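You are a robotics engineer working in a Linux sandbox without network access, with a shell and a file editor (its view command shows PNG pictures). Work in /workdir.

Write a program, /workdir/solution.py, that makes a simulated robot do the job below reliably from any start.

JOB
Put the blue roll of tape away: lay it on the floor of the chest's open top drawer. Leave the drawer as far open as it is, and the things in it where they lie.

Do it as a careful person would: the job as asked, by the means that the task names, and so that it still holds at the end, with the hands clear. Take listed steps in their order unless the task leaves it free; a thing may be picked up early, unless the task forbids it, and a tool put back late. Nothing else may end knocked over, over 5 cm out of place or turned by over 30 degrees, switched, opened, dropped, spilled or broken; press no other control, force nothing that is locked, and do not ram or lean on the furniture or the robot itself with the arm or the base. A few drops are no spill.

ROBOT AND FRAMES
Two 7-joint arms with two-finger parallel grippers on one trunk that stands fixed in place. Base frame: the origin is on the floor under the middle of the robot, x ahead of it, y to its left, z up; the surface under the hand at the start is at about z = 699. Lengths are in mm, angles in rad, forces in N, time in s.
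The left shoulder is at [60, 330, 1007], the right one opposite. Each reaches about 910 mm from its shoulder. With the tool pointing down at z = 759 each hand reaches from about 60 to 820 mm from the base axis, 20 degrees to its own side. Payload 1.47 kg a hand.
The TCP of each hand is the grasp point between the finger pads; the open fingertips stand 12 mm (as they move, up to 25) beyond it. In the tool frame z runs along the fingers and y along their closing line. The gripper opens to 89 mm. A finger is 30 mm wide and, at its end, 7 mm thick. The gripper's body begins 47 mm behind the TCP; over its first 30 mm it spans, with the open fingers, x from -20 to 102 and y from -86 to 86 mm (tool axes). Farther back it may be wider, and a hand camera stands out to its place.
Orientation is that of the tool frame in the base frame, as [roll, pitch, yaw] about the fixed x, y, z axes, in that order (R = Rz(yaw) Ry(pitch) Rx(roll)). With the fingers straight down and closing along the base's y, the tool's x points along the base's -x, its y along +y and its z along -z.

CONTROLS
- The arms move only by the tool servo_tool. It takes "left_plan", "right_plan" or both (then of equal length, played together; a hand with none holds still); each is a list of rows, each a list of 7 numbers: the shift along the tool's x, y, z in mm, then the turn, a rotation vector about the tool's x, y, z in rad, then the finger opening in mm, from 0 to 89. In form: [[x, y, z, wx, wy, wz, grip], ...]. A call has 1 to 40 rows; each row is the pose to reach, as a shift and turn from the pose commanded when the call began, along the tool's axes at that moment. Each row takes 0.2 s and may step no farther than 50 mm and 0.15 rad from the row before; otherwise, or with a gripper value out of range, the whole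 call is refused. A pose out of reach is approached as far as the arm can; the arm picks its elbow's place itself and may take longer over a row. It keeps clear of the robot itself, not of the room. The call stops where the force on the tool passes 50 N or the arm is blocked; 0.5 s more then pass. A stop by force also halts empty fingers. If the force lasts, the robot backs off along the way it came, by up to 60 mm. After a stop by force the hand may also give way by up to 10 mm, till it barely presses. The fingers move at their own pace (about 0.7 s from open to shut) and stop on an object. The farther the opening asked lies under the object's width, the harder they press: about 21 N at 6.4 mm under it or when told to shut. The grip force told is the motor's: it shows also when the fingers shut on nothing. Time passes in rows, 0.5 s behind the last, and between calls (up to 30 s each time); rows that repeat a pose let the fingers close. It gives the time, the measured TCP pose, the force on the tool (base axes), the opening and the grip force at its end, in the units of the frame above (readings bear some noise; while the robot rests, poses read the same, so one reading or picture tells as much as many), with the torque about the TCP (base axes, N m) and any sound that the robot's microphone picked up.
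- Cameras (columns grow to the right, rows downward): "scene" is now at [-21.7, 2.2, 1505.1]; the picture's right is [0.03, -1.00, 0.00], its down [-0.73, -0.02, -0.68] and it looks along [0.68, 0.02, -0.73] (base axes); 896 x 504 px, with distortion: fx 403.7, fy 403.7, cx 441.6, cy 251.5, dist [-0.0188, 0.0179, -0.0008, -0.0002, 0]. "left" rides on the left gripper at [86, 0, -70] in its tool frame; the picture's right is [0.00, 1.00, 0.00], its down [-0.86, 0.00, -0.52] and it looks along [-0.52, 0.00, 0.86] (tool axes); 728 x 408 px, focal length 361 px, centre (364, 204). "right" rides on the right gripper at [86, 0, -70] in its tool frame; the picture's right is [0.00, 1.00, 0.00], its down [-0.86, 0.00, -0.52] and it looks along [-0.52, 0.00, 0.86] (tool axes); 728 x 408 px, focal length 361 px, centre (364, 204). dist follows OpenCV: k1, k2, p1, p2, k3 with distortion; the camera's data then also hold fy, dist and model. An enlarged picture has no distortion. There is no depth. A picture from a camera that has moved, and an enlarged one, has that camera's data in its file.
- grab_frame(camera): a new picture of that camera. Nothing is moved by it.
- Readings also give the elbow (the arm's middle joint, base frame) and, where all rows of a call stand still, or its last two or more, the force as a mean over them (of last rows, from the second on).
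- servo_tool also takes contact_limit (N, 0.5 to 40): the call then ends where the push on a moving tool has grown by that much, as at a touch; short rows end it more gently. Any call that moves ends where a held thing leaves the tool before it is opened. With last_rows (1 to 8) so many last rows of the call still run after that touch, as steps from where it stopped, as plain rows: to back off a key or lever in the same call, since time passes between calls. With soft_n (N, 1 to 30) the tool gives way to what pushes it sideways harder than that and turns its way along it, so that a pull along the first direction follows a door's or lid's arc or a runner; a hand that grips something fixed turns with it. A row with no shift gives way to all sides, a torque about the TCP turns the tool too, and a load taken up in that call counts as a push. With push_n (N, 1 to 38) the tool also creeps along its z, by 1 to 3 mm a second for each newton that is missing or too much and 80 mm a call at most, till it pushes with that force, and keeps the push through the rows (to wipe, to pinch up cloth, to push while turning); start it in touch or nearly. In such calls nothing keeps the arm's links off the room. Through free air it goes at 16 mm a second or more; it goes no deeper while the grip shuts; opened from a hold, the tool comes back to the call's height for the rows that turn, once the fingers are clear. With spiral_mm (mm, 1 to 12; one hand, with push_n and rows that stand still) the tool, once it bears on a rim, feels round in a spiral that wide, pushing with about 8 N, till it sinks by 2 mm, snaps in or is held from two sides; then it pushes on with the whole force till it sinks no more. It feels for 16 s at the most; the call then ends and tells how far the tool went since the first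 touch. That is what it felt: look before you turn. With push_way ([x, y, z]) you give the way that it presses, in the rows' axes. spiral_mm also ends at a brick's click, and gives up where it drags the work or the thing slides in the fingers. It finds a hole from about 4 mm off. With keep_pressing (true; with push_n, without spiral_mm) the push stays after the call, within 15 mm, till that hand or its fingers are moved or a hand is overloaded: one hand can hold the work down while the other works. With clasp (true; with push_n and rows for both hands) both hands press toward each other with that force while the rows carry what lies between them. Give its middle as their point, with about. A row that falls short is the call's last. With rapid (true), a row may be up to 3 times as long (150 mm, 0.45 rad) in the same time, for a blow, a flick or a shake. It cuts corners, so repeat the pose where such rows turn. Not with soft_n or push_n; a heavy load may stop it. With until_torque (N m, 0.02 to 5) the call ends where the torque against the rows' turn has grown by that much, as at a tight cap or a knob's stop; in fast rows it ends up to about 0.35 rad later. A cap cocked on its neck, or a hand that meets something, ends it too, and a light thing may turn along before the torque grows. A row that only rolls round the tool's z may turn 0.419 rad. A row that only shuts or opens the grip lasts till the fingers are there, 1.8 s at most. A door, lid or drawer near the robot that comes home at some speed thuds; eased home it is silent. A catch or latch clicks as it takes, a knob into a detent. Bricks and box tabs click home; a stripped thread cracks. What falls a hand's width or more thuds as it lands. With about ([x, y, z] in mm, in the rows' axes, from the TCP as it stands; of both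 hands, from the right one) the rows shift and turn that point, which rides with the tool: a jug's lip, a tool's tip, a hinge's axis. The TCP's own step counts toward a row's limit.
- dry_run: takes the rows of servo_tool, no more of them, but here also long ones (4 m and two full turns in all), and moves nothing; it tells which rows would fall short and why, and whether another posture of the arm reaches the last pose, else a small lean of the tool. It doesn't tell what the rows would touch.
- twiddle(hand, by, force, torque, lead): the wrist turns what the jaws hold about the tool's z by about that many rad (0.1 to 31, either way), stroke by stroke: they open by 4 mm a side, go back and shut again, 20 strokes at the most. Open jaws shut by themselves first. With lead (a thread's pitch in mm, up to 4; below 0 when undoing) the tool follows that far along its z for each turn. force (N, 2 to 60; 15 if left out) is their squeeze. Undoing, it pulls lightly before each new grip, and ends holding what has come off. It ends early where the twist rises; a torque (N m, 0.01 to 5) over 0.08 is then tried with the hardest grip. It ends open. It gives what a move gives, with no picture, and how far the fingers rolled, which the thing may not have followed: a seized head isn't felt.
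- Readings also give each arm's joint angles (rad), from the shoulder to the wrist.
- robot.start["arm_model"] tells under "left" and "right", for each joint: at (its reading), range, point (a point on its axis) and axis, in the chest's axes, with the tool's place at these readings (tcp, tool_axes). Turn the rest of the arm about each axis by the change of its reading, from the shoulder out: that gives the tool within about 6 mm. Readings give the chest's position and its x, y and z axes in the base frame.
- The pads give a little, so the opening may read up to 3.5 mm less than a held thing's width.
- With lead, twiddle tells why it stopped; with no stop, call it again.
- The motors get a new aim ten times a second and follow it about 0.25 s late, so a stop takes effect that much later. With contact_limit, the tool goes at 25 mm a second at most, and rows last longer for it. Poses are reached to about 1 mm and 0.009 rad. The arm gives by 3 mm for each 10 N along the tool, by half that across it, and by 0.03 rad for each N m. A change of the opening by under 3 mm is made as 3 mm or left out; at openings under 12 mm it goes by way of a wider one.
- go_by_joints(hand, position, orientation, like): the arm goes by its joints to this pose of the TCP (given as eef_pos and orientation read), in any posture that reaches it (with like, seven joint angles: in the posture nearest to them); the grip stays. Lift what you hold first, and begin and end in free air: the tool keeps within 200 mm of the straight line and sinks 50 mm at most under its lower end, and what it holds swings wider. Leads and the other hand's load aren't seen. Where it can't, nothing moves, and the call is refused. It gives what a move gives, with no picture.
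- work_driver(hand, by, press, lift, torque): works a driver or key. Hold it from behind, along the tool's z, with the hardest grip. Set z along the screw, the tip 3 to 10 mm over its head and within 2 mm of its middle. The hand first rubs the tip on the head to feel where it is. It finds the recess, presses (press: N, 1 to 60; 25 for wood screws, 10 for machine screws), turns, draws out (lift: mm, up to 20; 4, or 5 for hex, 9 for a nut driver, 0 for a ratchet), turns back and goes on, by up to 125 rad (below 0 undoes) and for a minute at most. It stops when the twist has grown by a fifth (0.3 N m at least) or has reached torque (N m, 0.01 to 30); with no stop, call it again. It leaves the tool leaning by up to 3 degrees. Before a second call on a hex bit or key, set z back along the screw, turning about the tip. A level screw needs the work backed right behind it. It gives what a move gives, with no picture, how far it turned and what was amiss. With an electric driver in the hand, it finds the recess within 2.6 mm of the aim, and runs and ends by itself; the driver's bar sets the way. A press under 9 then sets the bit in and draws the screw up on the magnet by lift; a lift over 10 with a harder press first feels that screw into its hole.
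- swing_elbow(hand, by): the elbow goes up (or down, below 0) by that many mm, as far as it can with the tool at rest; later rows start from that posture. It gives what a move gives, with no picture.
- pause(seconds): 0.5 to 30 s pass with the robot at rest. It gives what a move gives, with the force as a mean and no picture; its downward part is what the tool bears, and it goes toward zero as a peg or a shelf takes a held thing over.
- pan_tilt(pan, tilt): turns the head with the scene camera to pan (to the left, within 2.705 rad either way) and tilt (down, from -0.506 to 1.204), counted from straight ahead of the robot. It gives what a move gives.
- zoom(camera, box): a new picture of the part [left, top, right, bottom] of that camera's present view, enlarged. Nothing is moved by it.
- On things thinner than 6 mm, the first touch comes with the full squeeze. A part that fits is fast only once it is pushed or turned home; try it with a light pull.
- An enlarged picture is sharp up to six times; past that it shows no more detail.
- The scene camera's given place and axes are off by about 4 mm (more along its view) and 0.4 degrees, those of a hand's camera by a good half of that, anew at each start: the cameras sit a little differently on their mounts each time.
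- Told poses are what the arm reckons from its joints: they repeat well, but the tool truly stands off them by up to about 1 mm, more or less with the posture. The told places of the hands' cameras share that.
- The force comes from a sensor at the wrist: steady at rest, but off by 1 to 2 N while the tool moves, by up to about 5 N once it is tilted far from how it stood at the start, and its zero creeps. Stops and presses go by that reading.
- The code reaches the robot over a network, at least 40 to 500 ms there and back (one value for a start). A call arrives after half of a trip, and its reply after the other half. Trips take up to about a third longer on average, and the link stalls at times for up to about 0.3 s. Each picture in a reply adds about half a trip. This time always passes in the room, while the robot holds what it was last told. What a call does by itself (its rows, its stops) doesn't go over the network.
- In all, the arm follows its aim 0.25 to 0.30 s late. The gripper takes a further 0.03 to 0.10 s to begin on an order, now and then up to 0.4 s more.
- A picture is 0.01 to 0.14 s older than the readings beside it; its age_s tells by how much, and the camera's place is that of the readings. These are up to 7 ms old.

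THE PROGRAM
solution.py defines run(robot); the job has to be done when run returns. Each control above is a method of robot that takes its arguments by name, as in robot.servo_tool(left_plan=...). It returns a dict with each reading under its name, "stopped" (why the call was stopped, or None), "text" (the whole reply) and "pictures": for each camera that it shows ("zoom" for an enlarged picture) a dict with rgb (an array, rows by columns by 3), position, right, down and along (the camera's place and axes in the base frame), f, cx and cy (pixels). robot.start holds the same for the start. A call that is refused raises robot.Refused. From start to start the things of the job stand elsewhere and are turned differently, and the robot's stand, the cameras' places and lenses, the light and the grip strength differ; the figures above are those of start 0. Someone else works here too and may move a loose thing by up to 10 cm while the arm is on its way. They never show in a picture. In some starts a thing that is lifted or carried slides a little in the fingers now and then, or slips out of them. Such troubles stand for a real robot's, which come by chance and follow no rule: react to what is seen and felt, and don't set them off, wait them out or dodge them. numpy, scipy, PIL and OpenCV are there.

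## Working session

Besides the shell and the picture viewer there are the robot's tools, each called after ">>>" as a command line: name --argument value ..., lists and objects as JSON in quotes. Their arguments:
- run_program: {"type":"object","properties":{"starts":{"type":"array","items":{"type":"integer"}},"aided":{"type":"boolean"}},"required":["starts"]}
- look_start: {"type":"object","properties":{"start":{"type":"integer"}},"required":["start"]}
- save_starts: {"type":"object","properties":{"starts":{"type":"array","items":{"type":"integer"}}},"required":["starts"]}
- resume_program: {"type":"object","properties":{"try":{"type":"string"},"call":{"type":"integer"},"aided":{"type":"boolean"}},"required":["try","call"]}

Start 0 reads:
t: 0.0
left_eef_pos: [462.8, -2.5, 1112.3]
left_orientation: [3.142, 0.0, -3.142]
left_contact_force: [0.0, 0.0, 0.0]
left_torque: [0.0, 0.0, 0.0]
left_grip_width: 88.7
left_gripper_force: 0.0
left_joint angles: [0.497, 0.18, 0.223, 1.408, -0.04, 1.557, -2.424]
left_elbow: [145.2, 271.2, 1286.0]
right_eef_pos: [441.9, -464.5, 1065.0]
right_orientation: [3.14, 0.0, -3.14]
right_contact_force: [0.0, 0.0, 0.0]
right_torque: [0.0, 0.0, 0.0]
right_grip_width: 88.7
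right_gripper_force: 0.1
right_joint angles: [-1.29, -0.384, 0.787, 2.014, 0.274, 1.412, 2.557]
right_elbow: [75.0, -246.9, 1293.0]
chest position: [0.1, -0.2, 1007.1]
chest axes: [[1.0, 0.0004, 0.0], [-0.0004, 1.0, 0.0], [0.0, 0.0, 1.0]]
head pan, tilt: [0.028, 0.824]
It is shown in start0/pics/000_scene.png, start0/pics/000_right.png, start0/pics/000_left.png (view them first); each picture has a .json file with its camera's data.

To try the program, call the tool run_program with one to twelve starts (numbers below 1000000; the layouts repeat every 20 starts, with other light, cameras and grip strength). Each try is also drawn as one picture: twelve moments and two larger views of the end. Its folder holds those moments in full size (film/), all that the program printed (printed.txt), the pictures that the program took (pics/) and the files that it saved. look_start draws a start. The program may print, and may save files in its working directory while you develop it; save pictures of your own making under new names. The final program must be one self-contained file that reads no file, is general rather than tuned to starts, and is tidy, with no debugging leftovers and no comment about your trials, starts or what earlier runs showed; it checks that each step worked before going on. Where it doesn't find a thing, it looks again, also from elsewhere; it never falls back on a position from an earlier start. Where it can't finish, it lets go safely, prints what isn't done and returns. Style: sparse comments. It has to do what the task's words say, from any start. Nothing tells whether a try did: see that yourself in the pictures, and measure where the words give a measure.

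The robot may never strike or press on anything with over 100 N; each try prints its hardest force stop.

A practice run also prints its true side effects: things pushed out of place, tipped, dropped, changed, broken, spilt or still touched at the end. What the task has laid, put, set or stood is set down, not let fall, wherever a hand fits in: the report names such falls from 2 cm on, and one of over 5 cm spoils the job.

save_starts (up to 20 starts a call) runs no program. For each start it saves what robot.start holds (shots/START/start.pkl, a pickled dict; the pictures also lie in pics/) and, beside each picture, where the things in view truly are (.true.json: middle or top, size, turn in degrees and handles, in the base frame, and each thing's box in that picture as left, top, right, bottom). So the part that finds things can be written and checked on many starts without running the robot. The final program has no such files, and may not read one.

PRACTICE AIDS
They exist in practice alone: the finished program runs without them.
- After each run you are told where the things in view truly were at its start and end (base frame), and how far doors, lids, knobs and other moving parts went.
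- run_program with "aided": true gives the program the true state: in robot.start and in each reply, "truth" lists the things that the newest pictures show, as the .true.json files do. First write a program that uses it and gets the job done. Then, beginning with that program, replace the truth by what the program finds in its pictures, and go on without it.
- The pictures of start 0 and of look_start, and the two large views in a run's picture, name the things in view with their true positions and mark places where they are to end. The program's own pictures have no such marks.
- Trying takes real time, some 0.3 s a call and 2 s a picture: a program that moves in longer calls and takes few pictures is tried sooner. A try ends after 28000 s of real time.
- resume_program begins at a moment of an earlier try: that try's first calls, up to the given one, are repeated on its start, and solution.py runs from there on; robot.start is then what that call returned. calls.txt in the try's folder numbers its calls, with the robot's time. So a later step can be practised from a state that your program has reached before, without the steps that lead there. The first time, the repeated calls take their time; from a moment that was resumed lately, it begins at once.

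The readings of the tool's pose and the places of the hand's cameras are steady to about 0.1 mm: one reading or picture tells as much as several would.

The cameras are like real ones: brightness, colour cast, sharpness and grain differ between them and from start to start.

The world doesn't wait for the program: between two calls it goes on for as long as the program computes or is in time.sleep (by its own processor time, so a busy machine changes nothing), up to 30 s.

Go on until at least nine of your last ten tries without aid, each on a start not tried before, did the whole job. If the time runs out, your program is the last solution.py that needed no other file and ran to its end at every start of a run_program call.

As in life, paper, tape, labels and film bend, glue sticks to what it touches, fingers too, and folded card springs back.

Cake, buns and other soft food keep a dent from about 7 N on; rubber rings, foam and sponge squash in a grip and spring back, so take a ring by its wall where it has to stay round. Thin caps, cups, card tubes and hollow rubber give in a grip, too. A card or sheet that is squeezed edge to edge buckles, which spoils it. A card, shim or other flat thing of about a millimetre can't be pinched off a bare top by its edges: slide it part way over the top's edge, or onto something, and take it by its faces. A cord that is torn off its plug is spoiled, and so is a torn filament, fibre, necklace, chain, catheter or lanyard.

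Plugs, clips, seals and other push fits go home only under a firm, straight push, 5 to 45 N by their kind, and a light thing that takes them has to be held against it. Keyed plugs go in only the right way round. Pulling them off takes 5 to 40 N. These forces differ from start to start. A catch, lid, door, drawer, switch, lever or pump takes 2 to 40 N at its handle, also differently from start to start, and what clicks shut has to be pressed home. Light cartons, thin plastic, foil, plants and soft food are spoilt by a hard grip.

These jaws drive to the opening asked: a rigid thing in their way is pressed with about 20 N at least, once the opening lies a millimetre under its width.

```bash
cd /workdir; ls -laR . | head -50; cat start0/pics/*.json
```

```text
.:
total 16
drwxr-xr-x  4 agent agent 4096 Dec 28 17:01 .
drwxr-xr-x 22 root  root  4096 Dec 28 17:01 ..
drwxr-xr-x  2 agent agent 4096 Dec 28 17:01 pics
drwxr-xr-x  3 agent agent 4096 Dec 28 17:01 start0

./pics:
total 8
drwxr-xr-x 2 agent agent 4096 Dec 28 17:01 .
drwxr-xr-x 4 agent agent 4096 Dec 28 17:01 ..

./start0:
total 12
drwxr-xr-x 3 agent agent 4096 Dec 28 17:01 .
drwxr-xr-x 4 agent agent 4096 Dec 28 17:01 ..
drwxr-xr-x 2 agent agent 4096 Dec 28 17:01 pics

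./start0/pics:
total 1640
drwxr-xr-x 2 agent agent   4096 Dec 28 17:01 .
drwxr-xr-x 3 agent agent   4096 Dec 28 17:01 ..
-rw-r--r-- 1 agent agent    194 Jan  1  1970 000_left.json
-rw-r--r-- 1 agent agent 458707 Jan  1  1970 000_left.png
-rw-r--r-- 1 agent agent    193 Jan  1  1970 000_right.json
-rw-r--r-- 1 agent agent 494245 Jan  1  1970 000_right.png
-rw-r--r-- 1 agent agent    274 Jan  1  1970 000_scene.json
-rw-r--r-- 1 agent agent 703589 Jan  1  1970 000_scene.png
{"position": [377.9, -1.5, 1182.3], "right": [0.0012, 1.0, -0.0005], "down": [0.8564, -0.0008, 0.5164], "along": [0.5164, -0.0011, -0.8564], "f": 360.9, "cx": 364.0, "cy": 204.0, "age_s": 0.025}{"position": [356.8, -464.1, 1134.5], "right": [0.0006, 1.0, 0.0009], "down": [0.8563, -0.001, 0.5164], "along": [0.5165, 0.0005, -0.8563], "f": 360.9, "cx": 364.0, "cy": 204.0, "age_s": 0.016}{"position": [-21.7, 2.2, 1505.1], "right": [0.0283, -0.9996, 0.0], "down": [-0.7332, -0.0208, -0.6797], "along": [0.6794, 0.0193, -0.7335], "f": 403.7, "cx": 441.6, "cy": 251.5, "fy": 403.7, "dist": [-0.0188, 0.0179, -0.0008, -0.0002, 0], "model": "radial", "age_s": 0.034}
```

View /workdir/start0/pics/000_scene.png

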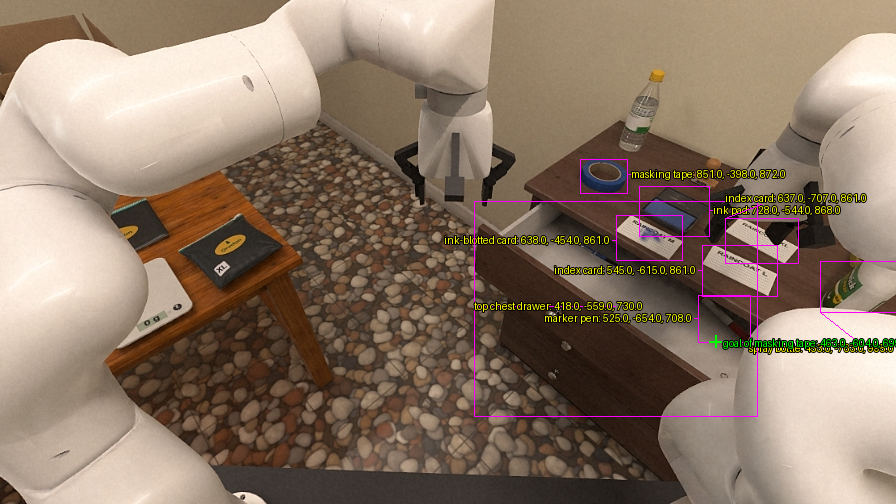

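View /workdir/start0/pics/000_right.png

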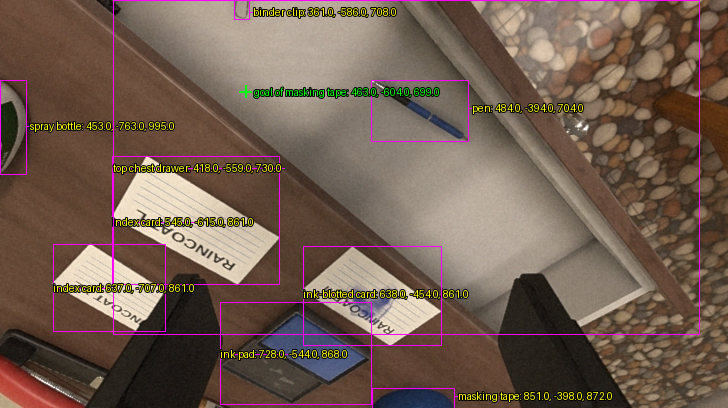

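View /workdir/start0/pics/000_left.png

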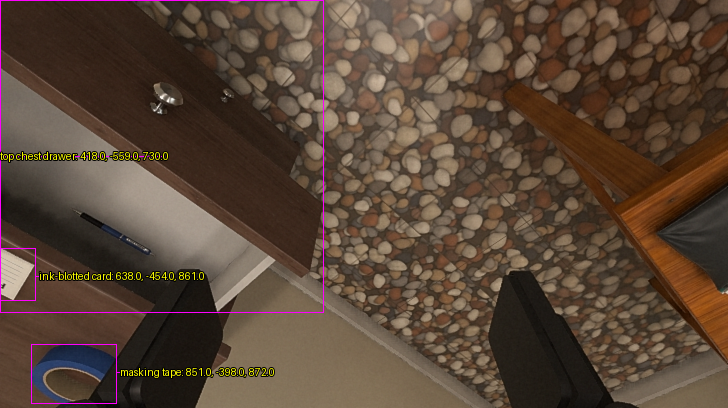

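>>> save_starts --starts '[0,1,2,3,4,5,6,7,8,9,10,11,12,13,14,15,16,17,18,19]'

```text
shots/0: start.pkl, pics/000_scene.true.json, pics/000_right.true.json, pics/000_left.true.json
shots/1: start.pkl, pics/000_scene.true.json, pics/000_right.true.json, pics/000_left.true.json
shots/2: start.pkl, pics/000_scene.true.json, pics/000_right.true.json, pics/000_left.true.json
shots/3: start.pkl, pics/000_scene.true.json, pics/000_right.true.json, pics/000_left.true.json
shots/4: start.pkl, pics/000_scene.true.json, pics/000_right.true.json, pics/000_left.true.json
shots/5: start.pkl, pics/000_scene.true.json, pics/000_right.true.json, pics/000_left.true.json
shots/6: start.pkl, pics/000_scene.true.json, pics/000_right.true.json, pics/000_left.true.json
shots/7: start.pkl, pics/000_scene.true.json, pics/000_right.true.json, pics/000_left.true.json
shots/8: start.pkl, pics/000_scene.true.json, pics/000_right.true.json, pics/000_left.true.json
shots/9: start.pkl, pics/000_scene.true.json, pics/000_right.true.json, pics/000_left.true.json
shots/10: start.pkl, pics/000_scene.true.json, pics/000_right.true.json, pics/000_left.true.json
shots/11: start.pkl, pics/000_scene.true.json, pics/000_right.true.json, pics/000_left.true.json
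shots/12: start.pkl, pics/000_scene.true.json, pics/000_right.true.json, pics/000_left.true.json
shots/13: start.pkl, pics/000_scene.true.json, pics/000_right.true.json, pics/000_left.true.json
shots/14: start.pkl, pics/000_scene.true.json, pics/000_right.true.json, pics/000_left.true.json
shots/15: start.pkl, pics/000_scene.true.json, pics/000_right.true.json, pics/000_left.true.json
shots/16: start.pkl, pics/000_scene.true.json, pics/000_right.true.json, pics/000_left.true.json
shots/17: start.pkl, pics/000_scene.true.json, pics/000_right.true.json, pics/000_left.true.json
shots/18: start.pkl, pics/000_scene.true.json, pics/000_right.true.json, pics/000_left.true.json
shots/19: start.pkl, pics/000_scene.true.json, pics/000_right.true.json, pics/000_left.true.json
```

```bash
cd /workdir; ls shots/0 shots/0/pics; cat shots/0/pics/*.true.json; python3 -c "
import pickle
d=pickle.load(open('shots/0/start.pkl','rb'))
for k,v in d.items():
    if k=='pictures':
        for c,p in v.items(): print(c,{a:(b if a!='rgb' else b.shape) for a,b in p.items()})
    else: print(repr(k),repr(v))
"; nproc; free -g; python3 -c "import cv2,scipy,numpy;print(cv2.__version__,scipy.__version__,numpy.__version__)"; pip list 2>/dev/null
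```

```text
shots/0:
pics
start.pkl

shots/0/pics:
000_left.json
000_left.png
000_left.true.json
000_right.json
000_right.png
000_right.true.json
000_scene.json
000_scene.png
000_scene.true.json
{"time_s": 0.0, "things": [{"name": "masking tape", "centre": [851.0, -398.0, 872.0], "size": [112.0, 112.0, 25.0], "yaw": -2.0, "tilt": 0, "foot_top_z": [860.0, 885.0], "box": [31, 344, 116, 403]}, {"name": "top chest drawer inside", "top": [463.0, -604.0, 699.0], "size": [987.0, 384.0], "yaw": -135.0}, {"name": "index card", "centre": [545.0, -615.0, 861.0], "size": [127.0, 76.0, 2.0], "yaw": -130.0, "tilt": 0, "foot_top_z": [860.0, 862.0]}, {"name": "ink-blotted card", "centre": [638.0, -454.0, 861.0], "size": [127.0, 76.0, 2.0], "yaw": -133.0, "tilt": 0, "foot_top_z": [859.0, 863.0], "box": [0, 248, 35, 300]}, {"name": "spray bottle", "centre": [453.0, -763.0, 995.0], "size": [111.0, 58.0, 270.0], "yaw": 135.0, "tilt": 0, "foot_top_z": [860.0, 1130.0]}, {"name": "ink pad", "centre": [728.0, -544.0, 868.0], "size": [110.0, 144.0, 16.0], "yaw": -135.0, "tilt": 0, "foot_top_z": [860.0, 876.0]}, {"name": "top chest drawer", "centre": [418.0, -559.0, 730.0], "handles": [[486.0, -232.0, 751.0], [91.0, -627.0, 751.0]], "moves": "slides", "axis": [-0.71, 0.71, 0.0], "now": 200.0, "shut_open": [0.0, 373.0], "box": [0, 0, 323, 312]}, {"name": "pen", "centre": [484.0, -394.0, 704.0], "size": [142.0, 12.0, 10.0], "yaw": -121.0, "tilt": 0, "foot_top_z": [699.0, 709.0]}, {"name": "index card", "centre": [637.0, -707.0, 861.0], "size": [127.0, 76.0, 2.0], "yaw": -139.0, "tilt": 0, "foot_top_z": [860.0, 862.0]}, {"name": "binder clip", "centre": [361.0, -586.0, 708.0], "size": [32.0, 53.0, 17.0], "yaw": -110.0, "tilt": 0, "foot_top_z": [699.0, 716.0]}, {"name": "marker pen", "centre": [525.0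, -654.0, 708.0], "size": [135.0, 20.0, 18.0], "yaw": -155.0, "tilt": 0, "foot_top_z": [699.0, 717.0]}]}{"time_s": 0.0, "things": [{"name": "masking tape", "centre": [851.0, -398.0, 872.0], "size": [112.0, 112.0, 25.0], "yaw": -2.0, "tilt": 0, "foot_top_z": [860.0, 885.0], "box": [372, 388, 454, 408]}, {"name": "top chest drawer inside", "top": [463.0, -604.0, 699.0], "size": [987.0, 384.0], "yaw": -135.0}, {"name": "index card", "centre": [545.0, -615.0, 861.0], "size": [127.0, 76.0, 2.0], "yaw": -130.0, "tilt": 0, "foot_top_z": [860.0, 862.0], "box": [112, 156, 279, 284]}, {"name": "ink-blotted card", "centre": [638.0, -454.0, 861.0], "size": [127.0, 76.0, 2.0], "yaw": -133.0, "tilt": 0, "foot_top_z": [859.0, 863.0], "box": [303, 246, 441, 345]}, {"name": "spray bottle", "centre": [453.0, -763.0, 995.0], "size": [111.0, 58.0, 270.0], "yaw": 135.0, "tilt": 0, "foot_top_z": [860.0, 1130.0], "box": [0, 80, 26, 174]}, {"name": "ink pad", "centre": [728.0, -544.0, 868.0], "size": [110.0, 144.0, 16.0], "yaw": -135.0, "tilt": 0, "foot_top_z": [860.0, 876.0], "box": [220, 302, 371, 404]}, {"name": "top chest drawer", "centre": [418.0, -559.0, 730.0], "handles": [[486.0, -232.0, 751.0], [91.0, -627.0, 751.0]], "moves": "slides", "axis": [-0.71, 0.71, 0.0], "now": 200.0, "shut_open": [0.0, 373.0], "box": [113, 0, 699, 334]}, {"name": "pen", "centre": [484.0, -394.0, 704.0], "size": [142.0, 12.0, 10.0], "yaw": -121.0, "tilt": 0, "foot_top_z": [699.0, 709.0], "box": [371, 80, 468, 141]}, {"name": "index card", "centre": [637.0, -707.0, 861.0], "size": [127.0, 76.0, 2.0], "yaw": -139.0, "tilt": 0, "foot_top_z": [860.0, 862.0], "box": [53, 244, 165, 331]}, {"name": "binder clip", "centre": [361.0, -586.0, 708.0], "size": [32.0, 53.0, 17.0], "yaw": -110.0, "tilt": 0, "foot_top_z": [699.0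, 716.0], "box": [234, 0, 249, 19]}, {"name": "marker pen", "centre": [525.0, -654.0, 708.0], "size": [135.0, 20.0, 18.0], "yaw": -155.0, "tilt": 0, "foot_top_z": [699.0, 717.0]}]}{"time_s": 0.0, "things": [{"name": "masking tape", "centre": [851.0, -398.0, 872.0], "size": [112.0, 112.0, 25.0], "yaw": -2.0, "tilt": 0, "foot_top_z": [860.0, 885.0], "box": [580, 159, 627, 193]}, {"name": "top chest drawer inside", "top": [463.0, -604.0, 699.0], "size": [987.0, 384.0], "yaw": -135.0}, {"name": "index card", "centre": [545.0, -615.0, 861.0], "size": [127.0, 76.0, 2.0], "yaw": -130.0, "tilt": 0, "foot_top_z": [860.0, 862.0], "box": [702, 245, 777, 296]}, {"name": "ink-blotted card", "centre": [638.0, -454.0, 861.0], "size": [127.0, 76.0, 2.0], "yaw": -133.0, "tilt": 0, "foot_top_z": [859.0, 863.0], "box": [616, 215, 682, 260]}, {"name": "spray bottle", "centre": [453.0, -763.0, 995.0], "size": [111.0, 58.0, 270.0], "yaw": 135.0, "tilt": 0, "foot_top_z": [860.0, 1130.0], "box": [820, 261, 897, 312]}, {"name": "ink pad", "centre": [728.0, -544.0, 868.0], "size": [110.0, 144.0, 16.0], "yaw": -135.0, "tilt": 0, "foot_top_z": [860.0, 876.0], "box": [639, 186, 709, 236]}, {"name": "top chest drawer", "centre": [418.0, -559.0, 730.0], "handles": [[486.0, -232.0, 751.0], [91.0, -627.0, 751.0]], "moves": "slides", "axis": [-0.71, 0.71, 0.0], "now": 200.0, "shut_open": [0.0, 373.0], "box": [474, 201, 757, 416]}, {"name": "pen", "centre": [484.0, -394.0, 704.0], "size": [142.0, 12.0, 10.0], "yaw": -121.0, "tilt": 0, "foot_top_z": [699.0, 709.0]}, {"name": "index card", "centre": [637.0, -707.0, 861.0], "size": [127.0, 76.0, 2.0], "yaw": -139.0, "tilt": 0, "foot_top_z": [860.0, 862.0], "box": [725, 218, 798, 263]}, {"name": "binder clip", "centre": [361.0, -586.0, 708.0], "size": [32.0,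 53.0, 17.0], "yaw": -110.0, "tilt": 0, "foot_top_z": [699.0, 716.0]}, {"name": "marker pen", "centre": [525.0, -654.0, 708.0], "size": [135.0, 20.0, 18.0], "yaw": -155.0, "tilt": 0, "foot_top_z": [699.0, 717.0], "box": [698, 295, 750, 342]}]}'stopped' None
'text' 't: 0.0\nleft_eef_pos: [462.8, -2.5, 1112.3]\nleft_orientation: [3.142, 0.0, -3.142]\nleft_contact_force: [0.0, 0.0, 0.0]\nleft_torque: [0.0, 0.0, 0.0]\nleft_grip_width: 88.7\nleft_gripper_force: 0.0\nleft_joint angles: [0.497, 0.18, 0.223, 1.408, -0.04, 1.557, -2.424]\nleft_elbow: [145.2, 271.2, 1286.0]\nright_eef_pos: [441.9, -464.5, 1065.0]\nright_orientation: [3.14, 0.0, -3.14]\nright_contact_force: [0.0, 0.0, 0.0]\nright_torque: [0.0, 0.0, 0.0]\nright_grip_width: 88.7\nright_gripper_force: 0.1\nright_joint angles: [-1.29, -0.384, 0.787, 2.014, 0.274, 1.412, 2.557]\nright_elbow: [75.0, -246.9, 1293.0]\nchest position: [0.1, -0.2, 1007.1]\nchest axes: [[1.0, 0.0004, 0.0], [-0.0004, 1.0, 0.0], [0.0, 0.0, 1.0]]\nhead pan, tilt: [0.028, 0.824]'
't' 0.0
'left_eef_pos' [462.8, -2.5, 1112.3]
'left_orientation' [3.142, 0.0, -3.142]
'left_contact_force' [0.0, 0.0, 0.0]
'left_torque' [0.0, 0.0, 0.0]
'left_grip_width' 88.7
'left_gripper_force' 0.0
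'left_joint angles' [0.497, 0.18, 0.223, 1.408, -0.04, 1.557, -2.424]
'left_elbow' [145.2, 271.2, 1286.0]
'right_eef_pos' [441.9, -464.5, 1065.0]
'right_orientation' [3.14, 0.0, -3.14]
'right_contact_force' [0.0, 0.0, 0.0]
'right_torque' [0.0, 0.0, 0.0]
'right_grip_width' 88.7
'right_gripper_force' 0.1
'right_joint angles' [-1.29, -0.384, 0.787, 2.014, 0.274, 1.412, 2.557]
'right_elbow' [75.0, -246.9, 1293.0]
'chest position' [0.1, -0.2, 1007.1]
'chest axes' [[1.0, 0.0004, 0.0], [-0.0004, 1.0, 0.0], [0.0, 0.0, 1.0]]
'head pan, tilt' [0.028, 0.824]
scene {'position': array([ -21.7,    2.2, 1505.1]), 'right': array([ 0.0283, -0.9996,  0.    ]), 'down': array([-0.7332, -0.0208, -0.6797]), 'along': array([ 0.6794,  0.0193, -0.7335]), 'f': 403.7, 'cx': 441.6, 'cy': 251.5, 'fy': 403.7, 'dist': array([-0.0188,  0.0179, -0.0008, -0.0002,  0.    ]), 'model': 'radial', 'age_s': 0.034, 'rgb': (504, 896, 3)}
right {'position': array([ 356.8, -464.1, 1134.5]), 'right': array([6.e-04, 1.e+00, 9.e-04]), 'down': array([ 0.8563, -0.001 ,  0.5164]), 'along': array([ 5.165e-01,  5.000e-04, -8.563e-01]), 'f': 360.9, 'cx': 364.0, 'cy': 204.0, 'age_s': 0.016, 'rgb': (408, 728, 3)}
left {'position': array([ 377.9,   -1.5, 1182.3]), 'right': array([ 1.2e-03,  1.0e+00, -5.0e-04]), 'down': array([ 8.564e-01, -8.000e-04,  5.164e-01]), 'along': array([ 0.5164, -0.0011, -0.8564]), 'f': 360.9, 'cx': 364.0, 'cy': 204.0, 'age_s': 0.025, 'rgb': (408, 728, 3)}
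'arm_model' {'left': {'at': [0.49655, 0.17925, 0.22393, 1.40918, -0.03944, 1.55753, -2.42391], 'range': [[-3.05433, 3.05433], [-2.02458, 2.05949], [-3.05433, 3.05433], [-0.05236, 3.15905], [-3.05433, 3.05433], [-1.65806, 3.10669], [-3.05433, 3.05433]], 'point': [[60.0, 330.0, 0.0], [60.0, 330.0, 0.0], [105.9, 305.1, 288.3], [144.7, 270.9, 279.2], [405.5, 47.3, 352.1], [405.5, 47.3, 352.1], [462.7, -2.7, 255.1]], 'axis': [[0.0, 0.0, -1.0], [0.4764, 0.8792, 0.0], [-0.1567, 0.0849, -0.984], [0.6566, 0.7532, -0.0396], [-0.7534, 0.6575, 0.0132], [0.6575, 0.7534, -0.0002], [0.0001, 0.0002, 1.0]], 'slides': [False, False, False, False, False, False, False], 'tcp': [462.7, -2.7, 105.3], 'tool_axes': [[-1.0, -0.0002, 0.0001], [-0.0002, 1.0, -0.0002], [-0.0001, -0.0002, -1.0]]}, 'right': {'at': [-1.2898, -0.38415, 0.78732, 2.01376, 0.27332, 1.41267, 2.55603], 'range': [[-3.05433, 3.05433], [-2.02458, 2.05949], [-3.05433, 3.05433], [-0.05236, 3.15905], [-3.05433, 3.05433], [-1.65806, 3.10669], [-3.05433, 3.05433]], 'point': [[60.0, -330.0, 0.0], [60.0, -330.0, 0.0], [29.5, -224.5, 271.7], [74.8, -247.2, 285.5], [378.2, -422.9, 305.0], [378.2, -422.9, 305.0], [441.6, -464.7, 207.9]], 'axis': [[0.0, 0.0, 1.0], [0.9608, 0.2774, 0.0], [-0.1039, 0.36, 0.9271], [0.4959, 0.8268, -0.2655], [0.8235, -0.5447, -0.1584], [0.5519, 0.8339, 0.0011], [-0.0001, 0.0014, -1.0]], 'slides': [False, False, False, False, False, False, False], 'tcp': [441.6, -464.5, 58.1], 'tool_axes': [[-1.0, -0.0009, 0.0001], [-0.0009, 1.0, 0.0014], [-0.0001, 0.0014, -1.0]]}}
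2
               total        used        free      shared  buff/cache   available
Mem:               3           0           3           0           0           3
Swap:              0           0           0
4.12.0 1.16.1 2.3.5
```

```bash
cd /workdir; cat > dump.py <<'E'
import pickle, json, sys
import numpy as np
for s in range(20):
    d=pickle.load(open(f'shots/{s}/start.pkl','rb'))
    t=json.load(open(f'shots/{s}/pics/000_scene.true.json'))
    print('=====',s,'L',d['left_eef_pos'],d['left_orientation'],'R',d['right_eef_pos'],d['right_orientation'],'head',d['head pan, tilt'],'chest',d['chest position'], d['pictures']['scene']['position'])
    for th in t['things']:
        print('   ',{k:v for k,v in th.items() if k not in('box','tilt','moves')})
E
python3 dump.py | sed "s/'//g" | cut -c1-220 | head -130
python3 -c "
from PIL import Image
for k in range(0,20,4):
    im=Image.new('RGB',(896*2,504*2))
    for i in range(4):
        im.paste(Image.open(f'/workdir/shots/{k+i}/pics/000_scene.png'),(896*(i%2),504*(i//2)))
    im.save(f'/workdir/pics/m{k}.png')
"
```

```text
===== 0 L [462.8, -2.5, 1112.3] [3.142, 0.0, -3.142] R [441.9, -464.5, 1065.0] [3.14, 0.0, -3.14] head [0.028, 0.824] chest [0.1, -0.2, 1007.1] [ -21.7    2.2 1505.1]
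    {name: masking tape, centre: [851.0, -398.0, 872.0], size: [112.0, 112.0, 25.0], yaw: -2.0, foot_top_z: [860.0, 885.0]}
    {name: top chest drawer inside, top: [463.0, -604.0, 699.0], size: [987.0, 384.0], yaw: -135.0}
    {name: index card, centre: [545.0, -615.0, 861.0], size: [127.0, 76.0, 2.0], yaw: -130.0, foot_top_z: [860.0, 862.0]}
    {name: ink-blotted card, centre: [638.0, -454.0, 861.0], size: [127.0, 76.0, 2.0], yaw: -133.0, foot_top_z: [859.0, 863.0]}
    {name: spray bottle, centre: [453.0, -763.0, 995.0], size: [111.0, 58.0, 270.0], yaw: 135.0, foot_top_z: [860.0, 1130.0]}
    {name: ink pad, centre: [728.0, -544.0, 868.0], size: [110.0, 144.0, 16.0], yaw: -135.0, foot_top_z: [860.0, 876.0]}
    {name: top chest drawer, centre: [418.0, -559.0, 730.0], handles: [[486.0, -232.0, 751.0], [91.0, -627.0, 751.0]], axis: [-0.71, 0.71, 0.0], now: 200.0, shut_open: [0.0, 373.0]}
    {name: pen, centre: [484.0, -394.0, 704.0], size: [142.0, 12.0, 10.0], yaw: -121.0, foot_top_z: [699.0, 709.0]}
    {name: index card, centre: [637.0, -707.0, 861.0], size: [127.0, 76.0, 2.0], yaw: -139.0, foot_top_z: [860.0, 862.0]}
    {name: binder clip, centre: [361.0, -586.0, 708.0], size: [32.0, 53.0, 17.0], yaw: -110.0, foot_top_z: [699.0, 716.0]}
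    {name: marker pen, centre: [525.0, -654.0, 708.0], size: [135.0, 20.0, 18.0], yaw: -155.0, foot_top_z: [699.0, 717.0]}
===== 1 L [400.4, 354.2, 1086.1] [-3.14, 0.002, -3.14] R [383.5, -80.6, 1091.9] [3.14, 0.002, 3.141] head [0.585, 0.789] chest [-0.2, -0.1, 1006.9] [ -33.6   45.3 1507.9]
    {name: masking tape, centre: [766.0, 203.0, 872.0], size: [112.0, 112.0, 25.0], yaw: -88.0, foot_top_z: [860.0, 885.0]}
    {name: top chest drawer inside, top: [754.0, -200.0, 699.0], size: [987.0, 384.0], yaw: -90.0}
===== 2 L [413.4, 405.8, 1109.5] [3.142, 0.0, -3.141] R [317.1, -43.5, 1167.9] [-3.141, 0.0, -3.142] head [0.218, 0.85] chest [-0.1, 0.2, 1006.9] [ -24.9   17.1 1502.9]
    {name: masking tape, centre: [917.0, 288.0, 872.0], size: [112.0, 112.0, 25.0], yaw: -36.0, foot_top_z: [860.0, 885.0]}
    {name: top chest drawer inside, top: [754.0, -100.0, 699.0], size: [987.0, 384.0], yaw: -90.0}
===== 3 L [224.9, 695.4, 1149.7] [3.14, -0.004, 3.142] R [489.7, 16.3, 1070.0] [-3.141, 0.0, -3.141] head [0.735, 0.792] chest [-0.0, -0.2, 1006.9] [ -41.2   54.9 1507.6]
    {name: masking tape, centre: [819.0, 395.0, 872.0], size: [112.0, 112.0, 25.0], yaw: 105.0, foot_top_z: [860.0, 885.0]}
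    {name: top chest drawer inside, top: [754.0, -100.0, 699.0], size: [987.0, 384.0], yaw: -90.0}
    {name: ink-blotted card, centre: [772.0, 130.0, 861.0], size: [127.0, 76.0, 2.0], yaw: -88.0, foot_top_z: [859.0, 863.0]}
    {name: pen, centre: [621.0, 64.0, 704.0], size: [142.0, 12.0, 10.0], yaw: -76.0, foot_top_z: [699.0, 709.0]}
    {name: index card, centre: [820.0, -50.0, 861.0], size: [127.0, 76.0, 2.0], yaw: -85.0, foot_top_z: [860.0, 862.0]}
    {name: top chest drawer, centre: [690.0, -100.0, 730.0], handles: [[508.0, 179.0, 751.0], [508.0, -379.0, 751.0]], axis: [-1.0, 0.0, 0.0], now: 200.0, shut_open: [0.0, 373.0]}
    {name: binder clip, centre: [670.0, -159.0, 708.0], size: [32.0, 53.0, 17.0], yaw: -65.0, foot_top_z: [699.0, 716.0]}
===== 4 L [348.3, 178.6, 1112.8] [-3.141, 0.0, 3.141] R [380.8, -90.6, 1169.5] [3.141, 0.0, -3.14] head [-0.052, 0.969] chest [-0.0, -0.1, 1007.0] [ -29.8   -3.8 1494. ]
    {name: masking tape, centre: [777.0, 129.0, 872.0], size: [112.0, 112.0, 25.0], yaw: 22.0, foot_top_z: [860.0, 885.0]}
    {name: top chest drawer inside, top: [754.0, -250.0, 699.0], size: [987.0, 384.0], yaw: -90.0}
===== 5 L [390.3, -33.6, 1097.7] [-3.141, 0.0, -3.14] R [360.0, -450.1, 1161.3] [-3.141, 0.0, -3.14] head [-0.494, 0.531] chest [0.1, 0.1, 1007.0] [ -21.5  -43.2 1530.4]
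    {name: masking tape, centre: [834.0, -553.0, 872.0], size: [112.0, 112.0, 25.0], yaw: 95.0, foot_top_z: [860.0, 885.0]}
    {name: top chest drawer inside, top: [463.0, -745.0, 699.0], size: [987.0, 384.0], yaw: -135.0}
    {name: ink-blotted card, centre: [638.0, -595.0, 861.0], size: [127.0, 76.0, 2.0], yaw: -133.0, foot_top_z: [859.0, 863.0]}
===== 6 L [385.1, -70.2, 1107.5] [3.14, -0.002, 3.142] R [372.9, -517.9, 1168.4] [3.142, 0.0, -3.14] head [-0.187, 0.89] chest [0.1, -0.0, 1006.9] [ -26.5  -14.3 1499.8]
    {name: masking tape, centre: [816.0, -428.0, 872.0], size: [112.0, 112.0, 25.0], yaw: 157.0, foot_top_z: [860.0, 885.0]}
    {name: top chest drawer inside, top: [392.0, -674.0, 699.0], size: [987.0, 384.0], yaw: -135.0}
    {name: ink-blotted card, centre: [567.0, -524.0, 861.0], size: [127.0, 76.0, 2.0], yaw: -133.0, foot_top_z: [859.0, 863.0]}
    {name: index card, centre: [474.0, -686.0, 861.0], size: [127.0, 76.0, 2.0], yaw: -130.0, foot_top_z: [860.0, 862.0]}
    {name: spray bottle, centre: [382.0, -834.0, 995.0], size: [111.0, 58.0, 270.0], yaw: 135.0, foot_top_z: [860.0, 1130.0]}
    {name: ink pad, centre: [658.0, -615.0, 868.0], size: [110.0, 144.0, 16.0], yaw: -135.0, foot_top_z: [860.0, 876.0]}
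    {name: index card, centre: [566.0, -778.0, 861.0], size: [127.0, 76.0, 2.0], yaw: -139.0, foot_top_z: [860.0, 862.0]}
===== 7 L [462.7, -8.0, 1088.4] [-3.141, 0.0, 3.141] R [399.1, -341.5, 1070.4] [3.141, 0.0, -3.14] head [-0.606, 0.794] chest [-0.2, -0.1, 1007.1] [ -34.7  -46.5 1507.5]
    {name: masking tape, centre: [892.0, -270.0, 872.0], size: [112.0, 112.0, 25.0], yaw: 104.0, foot_top_z: [860.0, 885.0]}
    {name: top chest drawer inside, top: [533.0, -533.0, 699.0], size: [987.0, 384.0], yaw: -135.0}
    {name: index card, centre: [615.0, -544.0, 861.0], size: [127.0, 76.0, 2.0], yaw: -130.0, foot_top_z: [860.0, 862.0]}
    {name: ink-blotted card, centre: [709.0, -383.0, 861.0], size: [127.0, 76.0, 2.0], yaw: -133.0, foot_top_z: [859.0, 863.0]}
    {name: top chest drawer, centre: [488.0, -488.0, 730.0], handles: [[557.0, -162.0, 751.0], [162.0, -556.0, 751.0]], axis: [-0.71, 0.71, 0.0], now: 200.0, shut_open: [0.0, 373.0]}
    {name: spray bottle, centre: [524.0, -693.0, 995.0], size: [111.0, 58.0, 270.0], yaw: 135.0, foot_top_z: [860.0, 1130.0]}
    {name: pen, centre: [555.0, -323.0, 704.0], size: [142.0, 12.0, 10.0], yaw: -121.0, foot_top_z: [699.0, 709.0]}
    {name: binder clip, centre: [432.0, -516.0, 708.0], size: [32.0, 53.0, 17.0], yaw: -110.0, foot_top_z: [699.0, 716.0]}
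===== 8 L [318.7, 460.5, 1145.5] [3.14, 0.002, 3.141] R [462.3, 20.2, 1089.9] [-3.141, 0.0, 3.142] head [-0.042, 0.778] chest [0.1, 0.0, 1007.0] [ -19.5   -3.5 1508.8]
    {name: masking tape, centre: [803.0, 565.0, 872.0], size: [112.0, 112.0, 25.0], yaw: -150.0, foot_top_z: [860.0, 885.0]}
    {name: top chest drawer inside, top: [754.0, 100.0, 699.0], size: [987.0, 384.0], yaw: -90.0}
    {name: spray bottle, centre: [860.0, -20.0, 995.0], size: [111.0, 58.0, 270.0], yaw: 180.0, foot_top_z: [860.0, 1130.0]}
    {name: binder clip, centre: [670.0, 41.0, 708.0], size: [32.0, 53.0, 17.0], yaw: -65.0, foot_top_z: [699.0, 716.0]}
    {name: top chest drawer, centre: [690.0, 100.0, 730.0], handles: [[508.0, 379.0, 751.0], [508.0, -179.0, 751.0]], axis: [-1.0, 0.0, 0.0], now: 200.0, shut_open: [0.0, 373.0]}
    {name: index card, centre: [820.0, 150.0, 861.0], size: [127.0, 76.0, 2.0], yaw: -85.0, foot_top_z: [860.0, 862.0]}
===== 9 L [186.4, 710.1, 1084.3] [-3.141, 0.0, -3.142] R [318.7, 34.1, 1152.2] [3.142, 0.0, 3.141] head [1.164, 0.661] chest [-0.0, 0.1, 1007.2] [ -67.5   80.3 1518.6]
    {name: masking tape, centre: [445.0, 920.0, 872.0], size: [112.0, 112.0, 25.0], yaw: 21.0, foot_top_z: [860.0, 885.0]}
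    {name: top chest drawer inside, top: [675.0, 462.0, 699.0], size: [987.0, 384.0], yaw: -45.0}
    {name: ink-blotted card, centre: [525.0, 638.0, 861.0], size: [127.0, 76.0, 2.0], yaw: -43.0, foot_top_z: [859.0, 863.0]}
===== 10 L [354.1, 363.9, 1094.0] [3.14, -0.002, -3.14] R [390.6, 32.5, 1093.0] [-3.142, 0.0, 3.138] head [0.07, 0.668] chest [-0.1, -0.2, 1006.9] [ -15.1    6.1 1518.1]
    {name: masking tape, centre: [765.0, 401.0, 872.0], size: [112.0, 112.0, 25.0], yaw: 96.0, foot_top_z: [860.0, 885.0]}
    {name: top chest drawer inside, top: [704.0, -50.0, 699.0], size: [987.0, 384.0], yaw: -90.0}
    {name: ink-blotted card, centre: [722.0, 180.0, 861.0], size: [127.0, 76.0, 2.0], yaw: -88.0, foot_top_z: [859.0, 863.0]}
    {name: pen, centre: [571.0, 114.0, 704.0], size: [142.0, 12.0, 10.0], yaw: -76.0, foot_top_z: [699.0, 709.0]}
    {name: index card, centre: [770.0, 0.0, 861.0], size: [127.0, 76.0, 2.0], yaw: -85.0, foot_top_z: [860.0, 862.0]}
    {name: top chest drawer, centre: [640.0, -50.0, 730.0], handles: [[458.0, 229.0, 751.0], [458.0, -329.0, 751.0]], axis: [-1.0, 0.0, 0.0], now: 200.0, shut_open: [0.0, 373.0]}
===== 11 L [319.5, -23.1, 1171.2] [3.141, 0.0, 3.142] R [389.7, -525.6, 1063.0] [-3.141, 0.0, -3.14] head [-0.321, 0.735] chest [-0.1, -0.1, 1006.9] [ -21.8  -26.7 1512.4]
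    {name: masking tape, centre: [732.0, -487.0, 872.0], size: [112.0, 112.0, 25.0], yaw: -122.0, foot_top_z: [860.0, 885.0]}
    {name: top chest drawer inside, top: [392.0, -674.0, 699.0], size: [987.0, 384.0], yaw: -135.0}
    {name: ink-blotted card, centre: [567.0, -524.0, 861.0], size: [127.0, 76.0, 2.0], yaw: -133.0, foot_top_z: [859.0, 863.0]}
    {name: index card, centre: [474.0, -686.0, 861.0], size: [127.0, 76.0, 2.0], yaw: -130.0, foot_top_z: [860.0, 862.0]}
    {name: spray bottle, centre: [382.0, -834.0, 995.0], size: [111.0, 58.0, 270.0], yaw: 135.0, foot_top_z: [860.0, 1130.0]}
    {name: ink pad, centre: [658.0, -615.0, 868.0], size: [110.0, 144.0, 16.0], yaw: -135.0, foot_top_z: [860.0, 876.0]}
    {name: top chest drawer, centre: [347.0, -629.0, 730.0], handles: [[415.0, -303.0, 751.0], [21.0, -698.0, 751.0]], axis: [-0.71, 0.71, 0.0], now: 200.0, shut_open: [0.0, 373.0]}
    {name: pen, centre: [414.0, -465.0, 704.0], size: [142.0, 12.0, 10.0], yaw: -121.0, foot_top_z: [699.0, 709.0]}
    {name: index card, centre: [566.0, -778.0, 861.0], size: [127.0, 76.0, 2.0], yaw: -139.0, foot_top_z: [860.0, 862.0]}
    {name: marker pen, centre: [454.0, -724.0, 708.0], size: [135.0, 20.0, 18.0], yaw: -155.0, foot_top_z: [699.0, 717.0]}
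    {name: pen, centre: [649.0, -476.0, 704.0], size: [142.0, 12.0, 10.0], yaw: -132.0, foot_top_z: [699.0, 709.0]}
===== 12 L [413.2, 263.0, 1115.0] [-3.142, 0.0, 3.14] R [379.5, -95.6, 1082.1] [-3.142, 0.0, 3.142] head [-0.075, 0.733] chest [0.0, 0.1, 1006.8] [ -17.7   -6.4 1512.5]
    {name: masking tape, centre: [933.0, 174.0, 872.0], size: [112.0, 112.0, 25.0], yaw: -121.0, foot_top_z: [860.0, 885.0]}
    {name: top chest drawer inside, top: [804.0, -250.0, 699.0], size: [987.0, 384.0], yaw: -90.0}
===== 13 L [373.5, 273.1, 1115.0] [3.14, 0.0, 3.141] R [383.6, -79.7, 1092.7] [-3.141, 0.0, -3.142] head [0.7, 0.639] chest [0.0, -0.1, 1006.9] [ -34.5   56.7 1520.6]
    {name: masking tape, centre: [919.0, 230.0, 872.0], size: [112.0, 112.0, 25.0], yaw: 61.0, foot_top_z: [860.0, 885.0]}
    {name: top chest drawer inside, top: [754.0, -200.0, 699.0], size: [987.0, 384.0], yaw: -90.0}
===== 14 L [336.0, 202.1, 1133.3] [3.141, 0.002, -3.142] R [382.0, -84.8, 1063.6] [3.142, 0.0, 3.141] head [0.675, 0.92] chest [0.1, 0.1, 1007.1] [ -43.3   47.  1497.6]
    {name: masking tape, centre: [923.0, 178.0, 872.0], size: [112.0, 112.0, 25.0], yaw: 143.0, foot_top_z: [860.0, 885.0]}
    {name: top chest drawer inside, top: [754.0, -200.0, 699.0], size: [987.0, 384.0], yaw: -90.0}
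===== 15 L [401.8, 229.5, 1106.5] [3.141, 0.0, 3.141] R [379.1, -97.7, 1129.1] [-3.14, 0.002, 3.141] head [0.267, 0.693] chest [-0.0, -0.1, 1007.0] [ -18.2   22.9 1515.3]
    {name: masking tape, centre: [939.0, 223.0, 872.0], size: [112.0, 112.0, 25.0], yaw: 9.0, foot_top_z: [860.0, 885.0]}
    {name: top chest drawer inside, top: [754.0, -250.0, 699.0], size: [987.0, 384.0], yaw: -90.0}
===== 16 L [319.9, -18.1, 1168.0] [-3.142, 0.0, -3.14] R [322.6, -470.5, 1150.6] [3.14, 0.0, 3.14] head [-0.232, 0.909] chest [-0.1, -0.0, 1007.1] [ -28.2  -17.5 1498.4]
    {name: masking tape, centre: [746.0, -674.0, 872.0], size: [112.0, 112.0, 25.0], yaw: -173.0, foot_top_z: [860.0, 885.0]}
    {name: top chest drawer inside, top: [321.0, -816.0, 699.0], size: [987.0, 384.0], yaw: -135.0}
    {name: ink-blotted card, centre: [497.0, -666.0, 861.0], size: [127.0, 76.0, 2.0], yaw: -133.0, foot_top_z: [859.0, 863.0]}
===== 17 L [405.4, 495.9, 1082.3] [3.14, -0.002, -3.142] R [389.9, 31.4, 1064.5] [3.141, -0.002, 3.142] head [0.468, 0.97] chest [0.0, 0.0, 1007.0] [ -37.5   32.6 1493.8]
    {name: masking tape, centre: [486.0, 692.0, 872.0], size: [112.0, 112.0, 25.0], yaw: 122.0, foot_top_z: [860.0, 885.0]}
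    {name: top chest drawer inside, top: [710.0, 356.0, 699.0], size: [987.0, 384.0], yaw: -45.0}
    {name: ink-blotted card, centre: [560.0, 532.0, 861.0], size: [127.0, 76.0, 2.0], yaw: -43.0, foot_top_z: [859.0, 863.0]}
    {name: ink pad, centre: [650.0, 622.0, 868.0], size: [110.0, 144.0, 16.0], yaw: -45.0, foot_top_z: [860.0, 876.0]}
    {name: index card, centre: [721.0, 438.0, 861.0], size: [127.0, 76.0, 2.0], yaw: -40.0, foot_top_z: [860.0, 862.0]}
    {name: pen, centre: [500.0, 378.0, 704.0], size: [142.0, 12.0, 10.0], yaw: -31.0, foot_top_z: [699.0, 709.0]}
    {name: pen, centre: [512.0, 613.0, 704.0], size: [142.0, 12.0, 10.0], yaw: -42.0, foot_top_z: [699.0, 709.0]}
===== 18 L [450.8, 477.5, 1119.9] [3.14, 0.002, 3.142] R [389.0, 40.5, 1105.9] [-3.142, -0.002, 3.14] head [0.583, 0.932] chest [0.0, 0.1, 1007.0] [ -39.8   41.  1496.7]
    {name: masking tape, centre: [503.0, 561.0, 872.0], size: [112.0, 112.0, 25.0], yaw: -111.0, foot_top_z: [860.0, 885.0]}
    {name: top chest drawer inside, top: [816.0, 179.0, 699.0], size: [987.0, 384.0], yaw: -45.0}
    {name: ink-blotted card, centre: [666.0, 355.0, 861.0], size: [127.0, 76.0, 2.0], yaw: -43.0, foot_top_z: [859.0, 863.0]}
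    {name: ink pad, centre: [757.0, 445.0, 868.0], size: [110.0, 144.0, 16.0], yaw: -45.0, foot_top_z: [860.0, 876.0]}
    {name: water bottle, centre: [728.0, 728.0, 966.0], size: [64.0, 64.0, 213.0], yaw: 45.0, foot_top_z: [860.0, 1073.0]}
    {name: pen, centre: [618.0, 436.0, 704.0], size: [142.0, 12.0, 10.0], yaw: -42.0, foot_top_z: [699.0, 709.0]}
===== 19 L [423.1, 513.6, 1117.9] [-3.141, 0.002, -3.14] R [391.5, 10.2, 1121.8] [3.141, 0.0, 3.141] head [0.75, 0.833] chest [0.1, -0.2, 1007.2] [ -43.6   54.5 1504.3]
    {name: masking tape, centre: [819.0, 385.0, 872.0], size: [112.0, 112.0, 25.0], yaw: 34.0, foot_top_z: [860.0, 885.0]}
    {name: top chest drawer inside, top: [754.0, -100.0, 699.0], size: [987.0, 384.0], yaw: -90.0}
```

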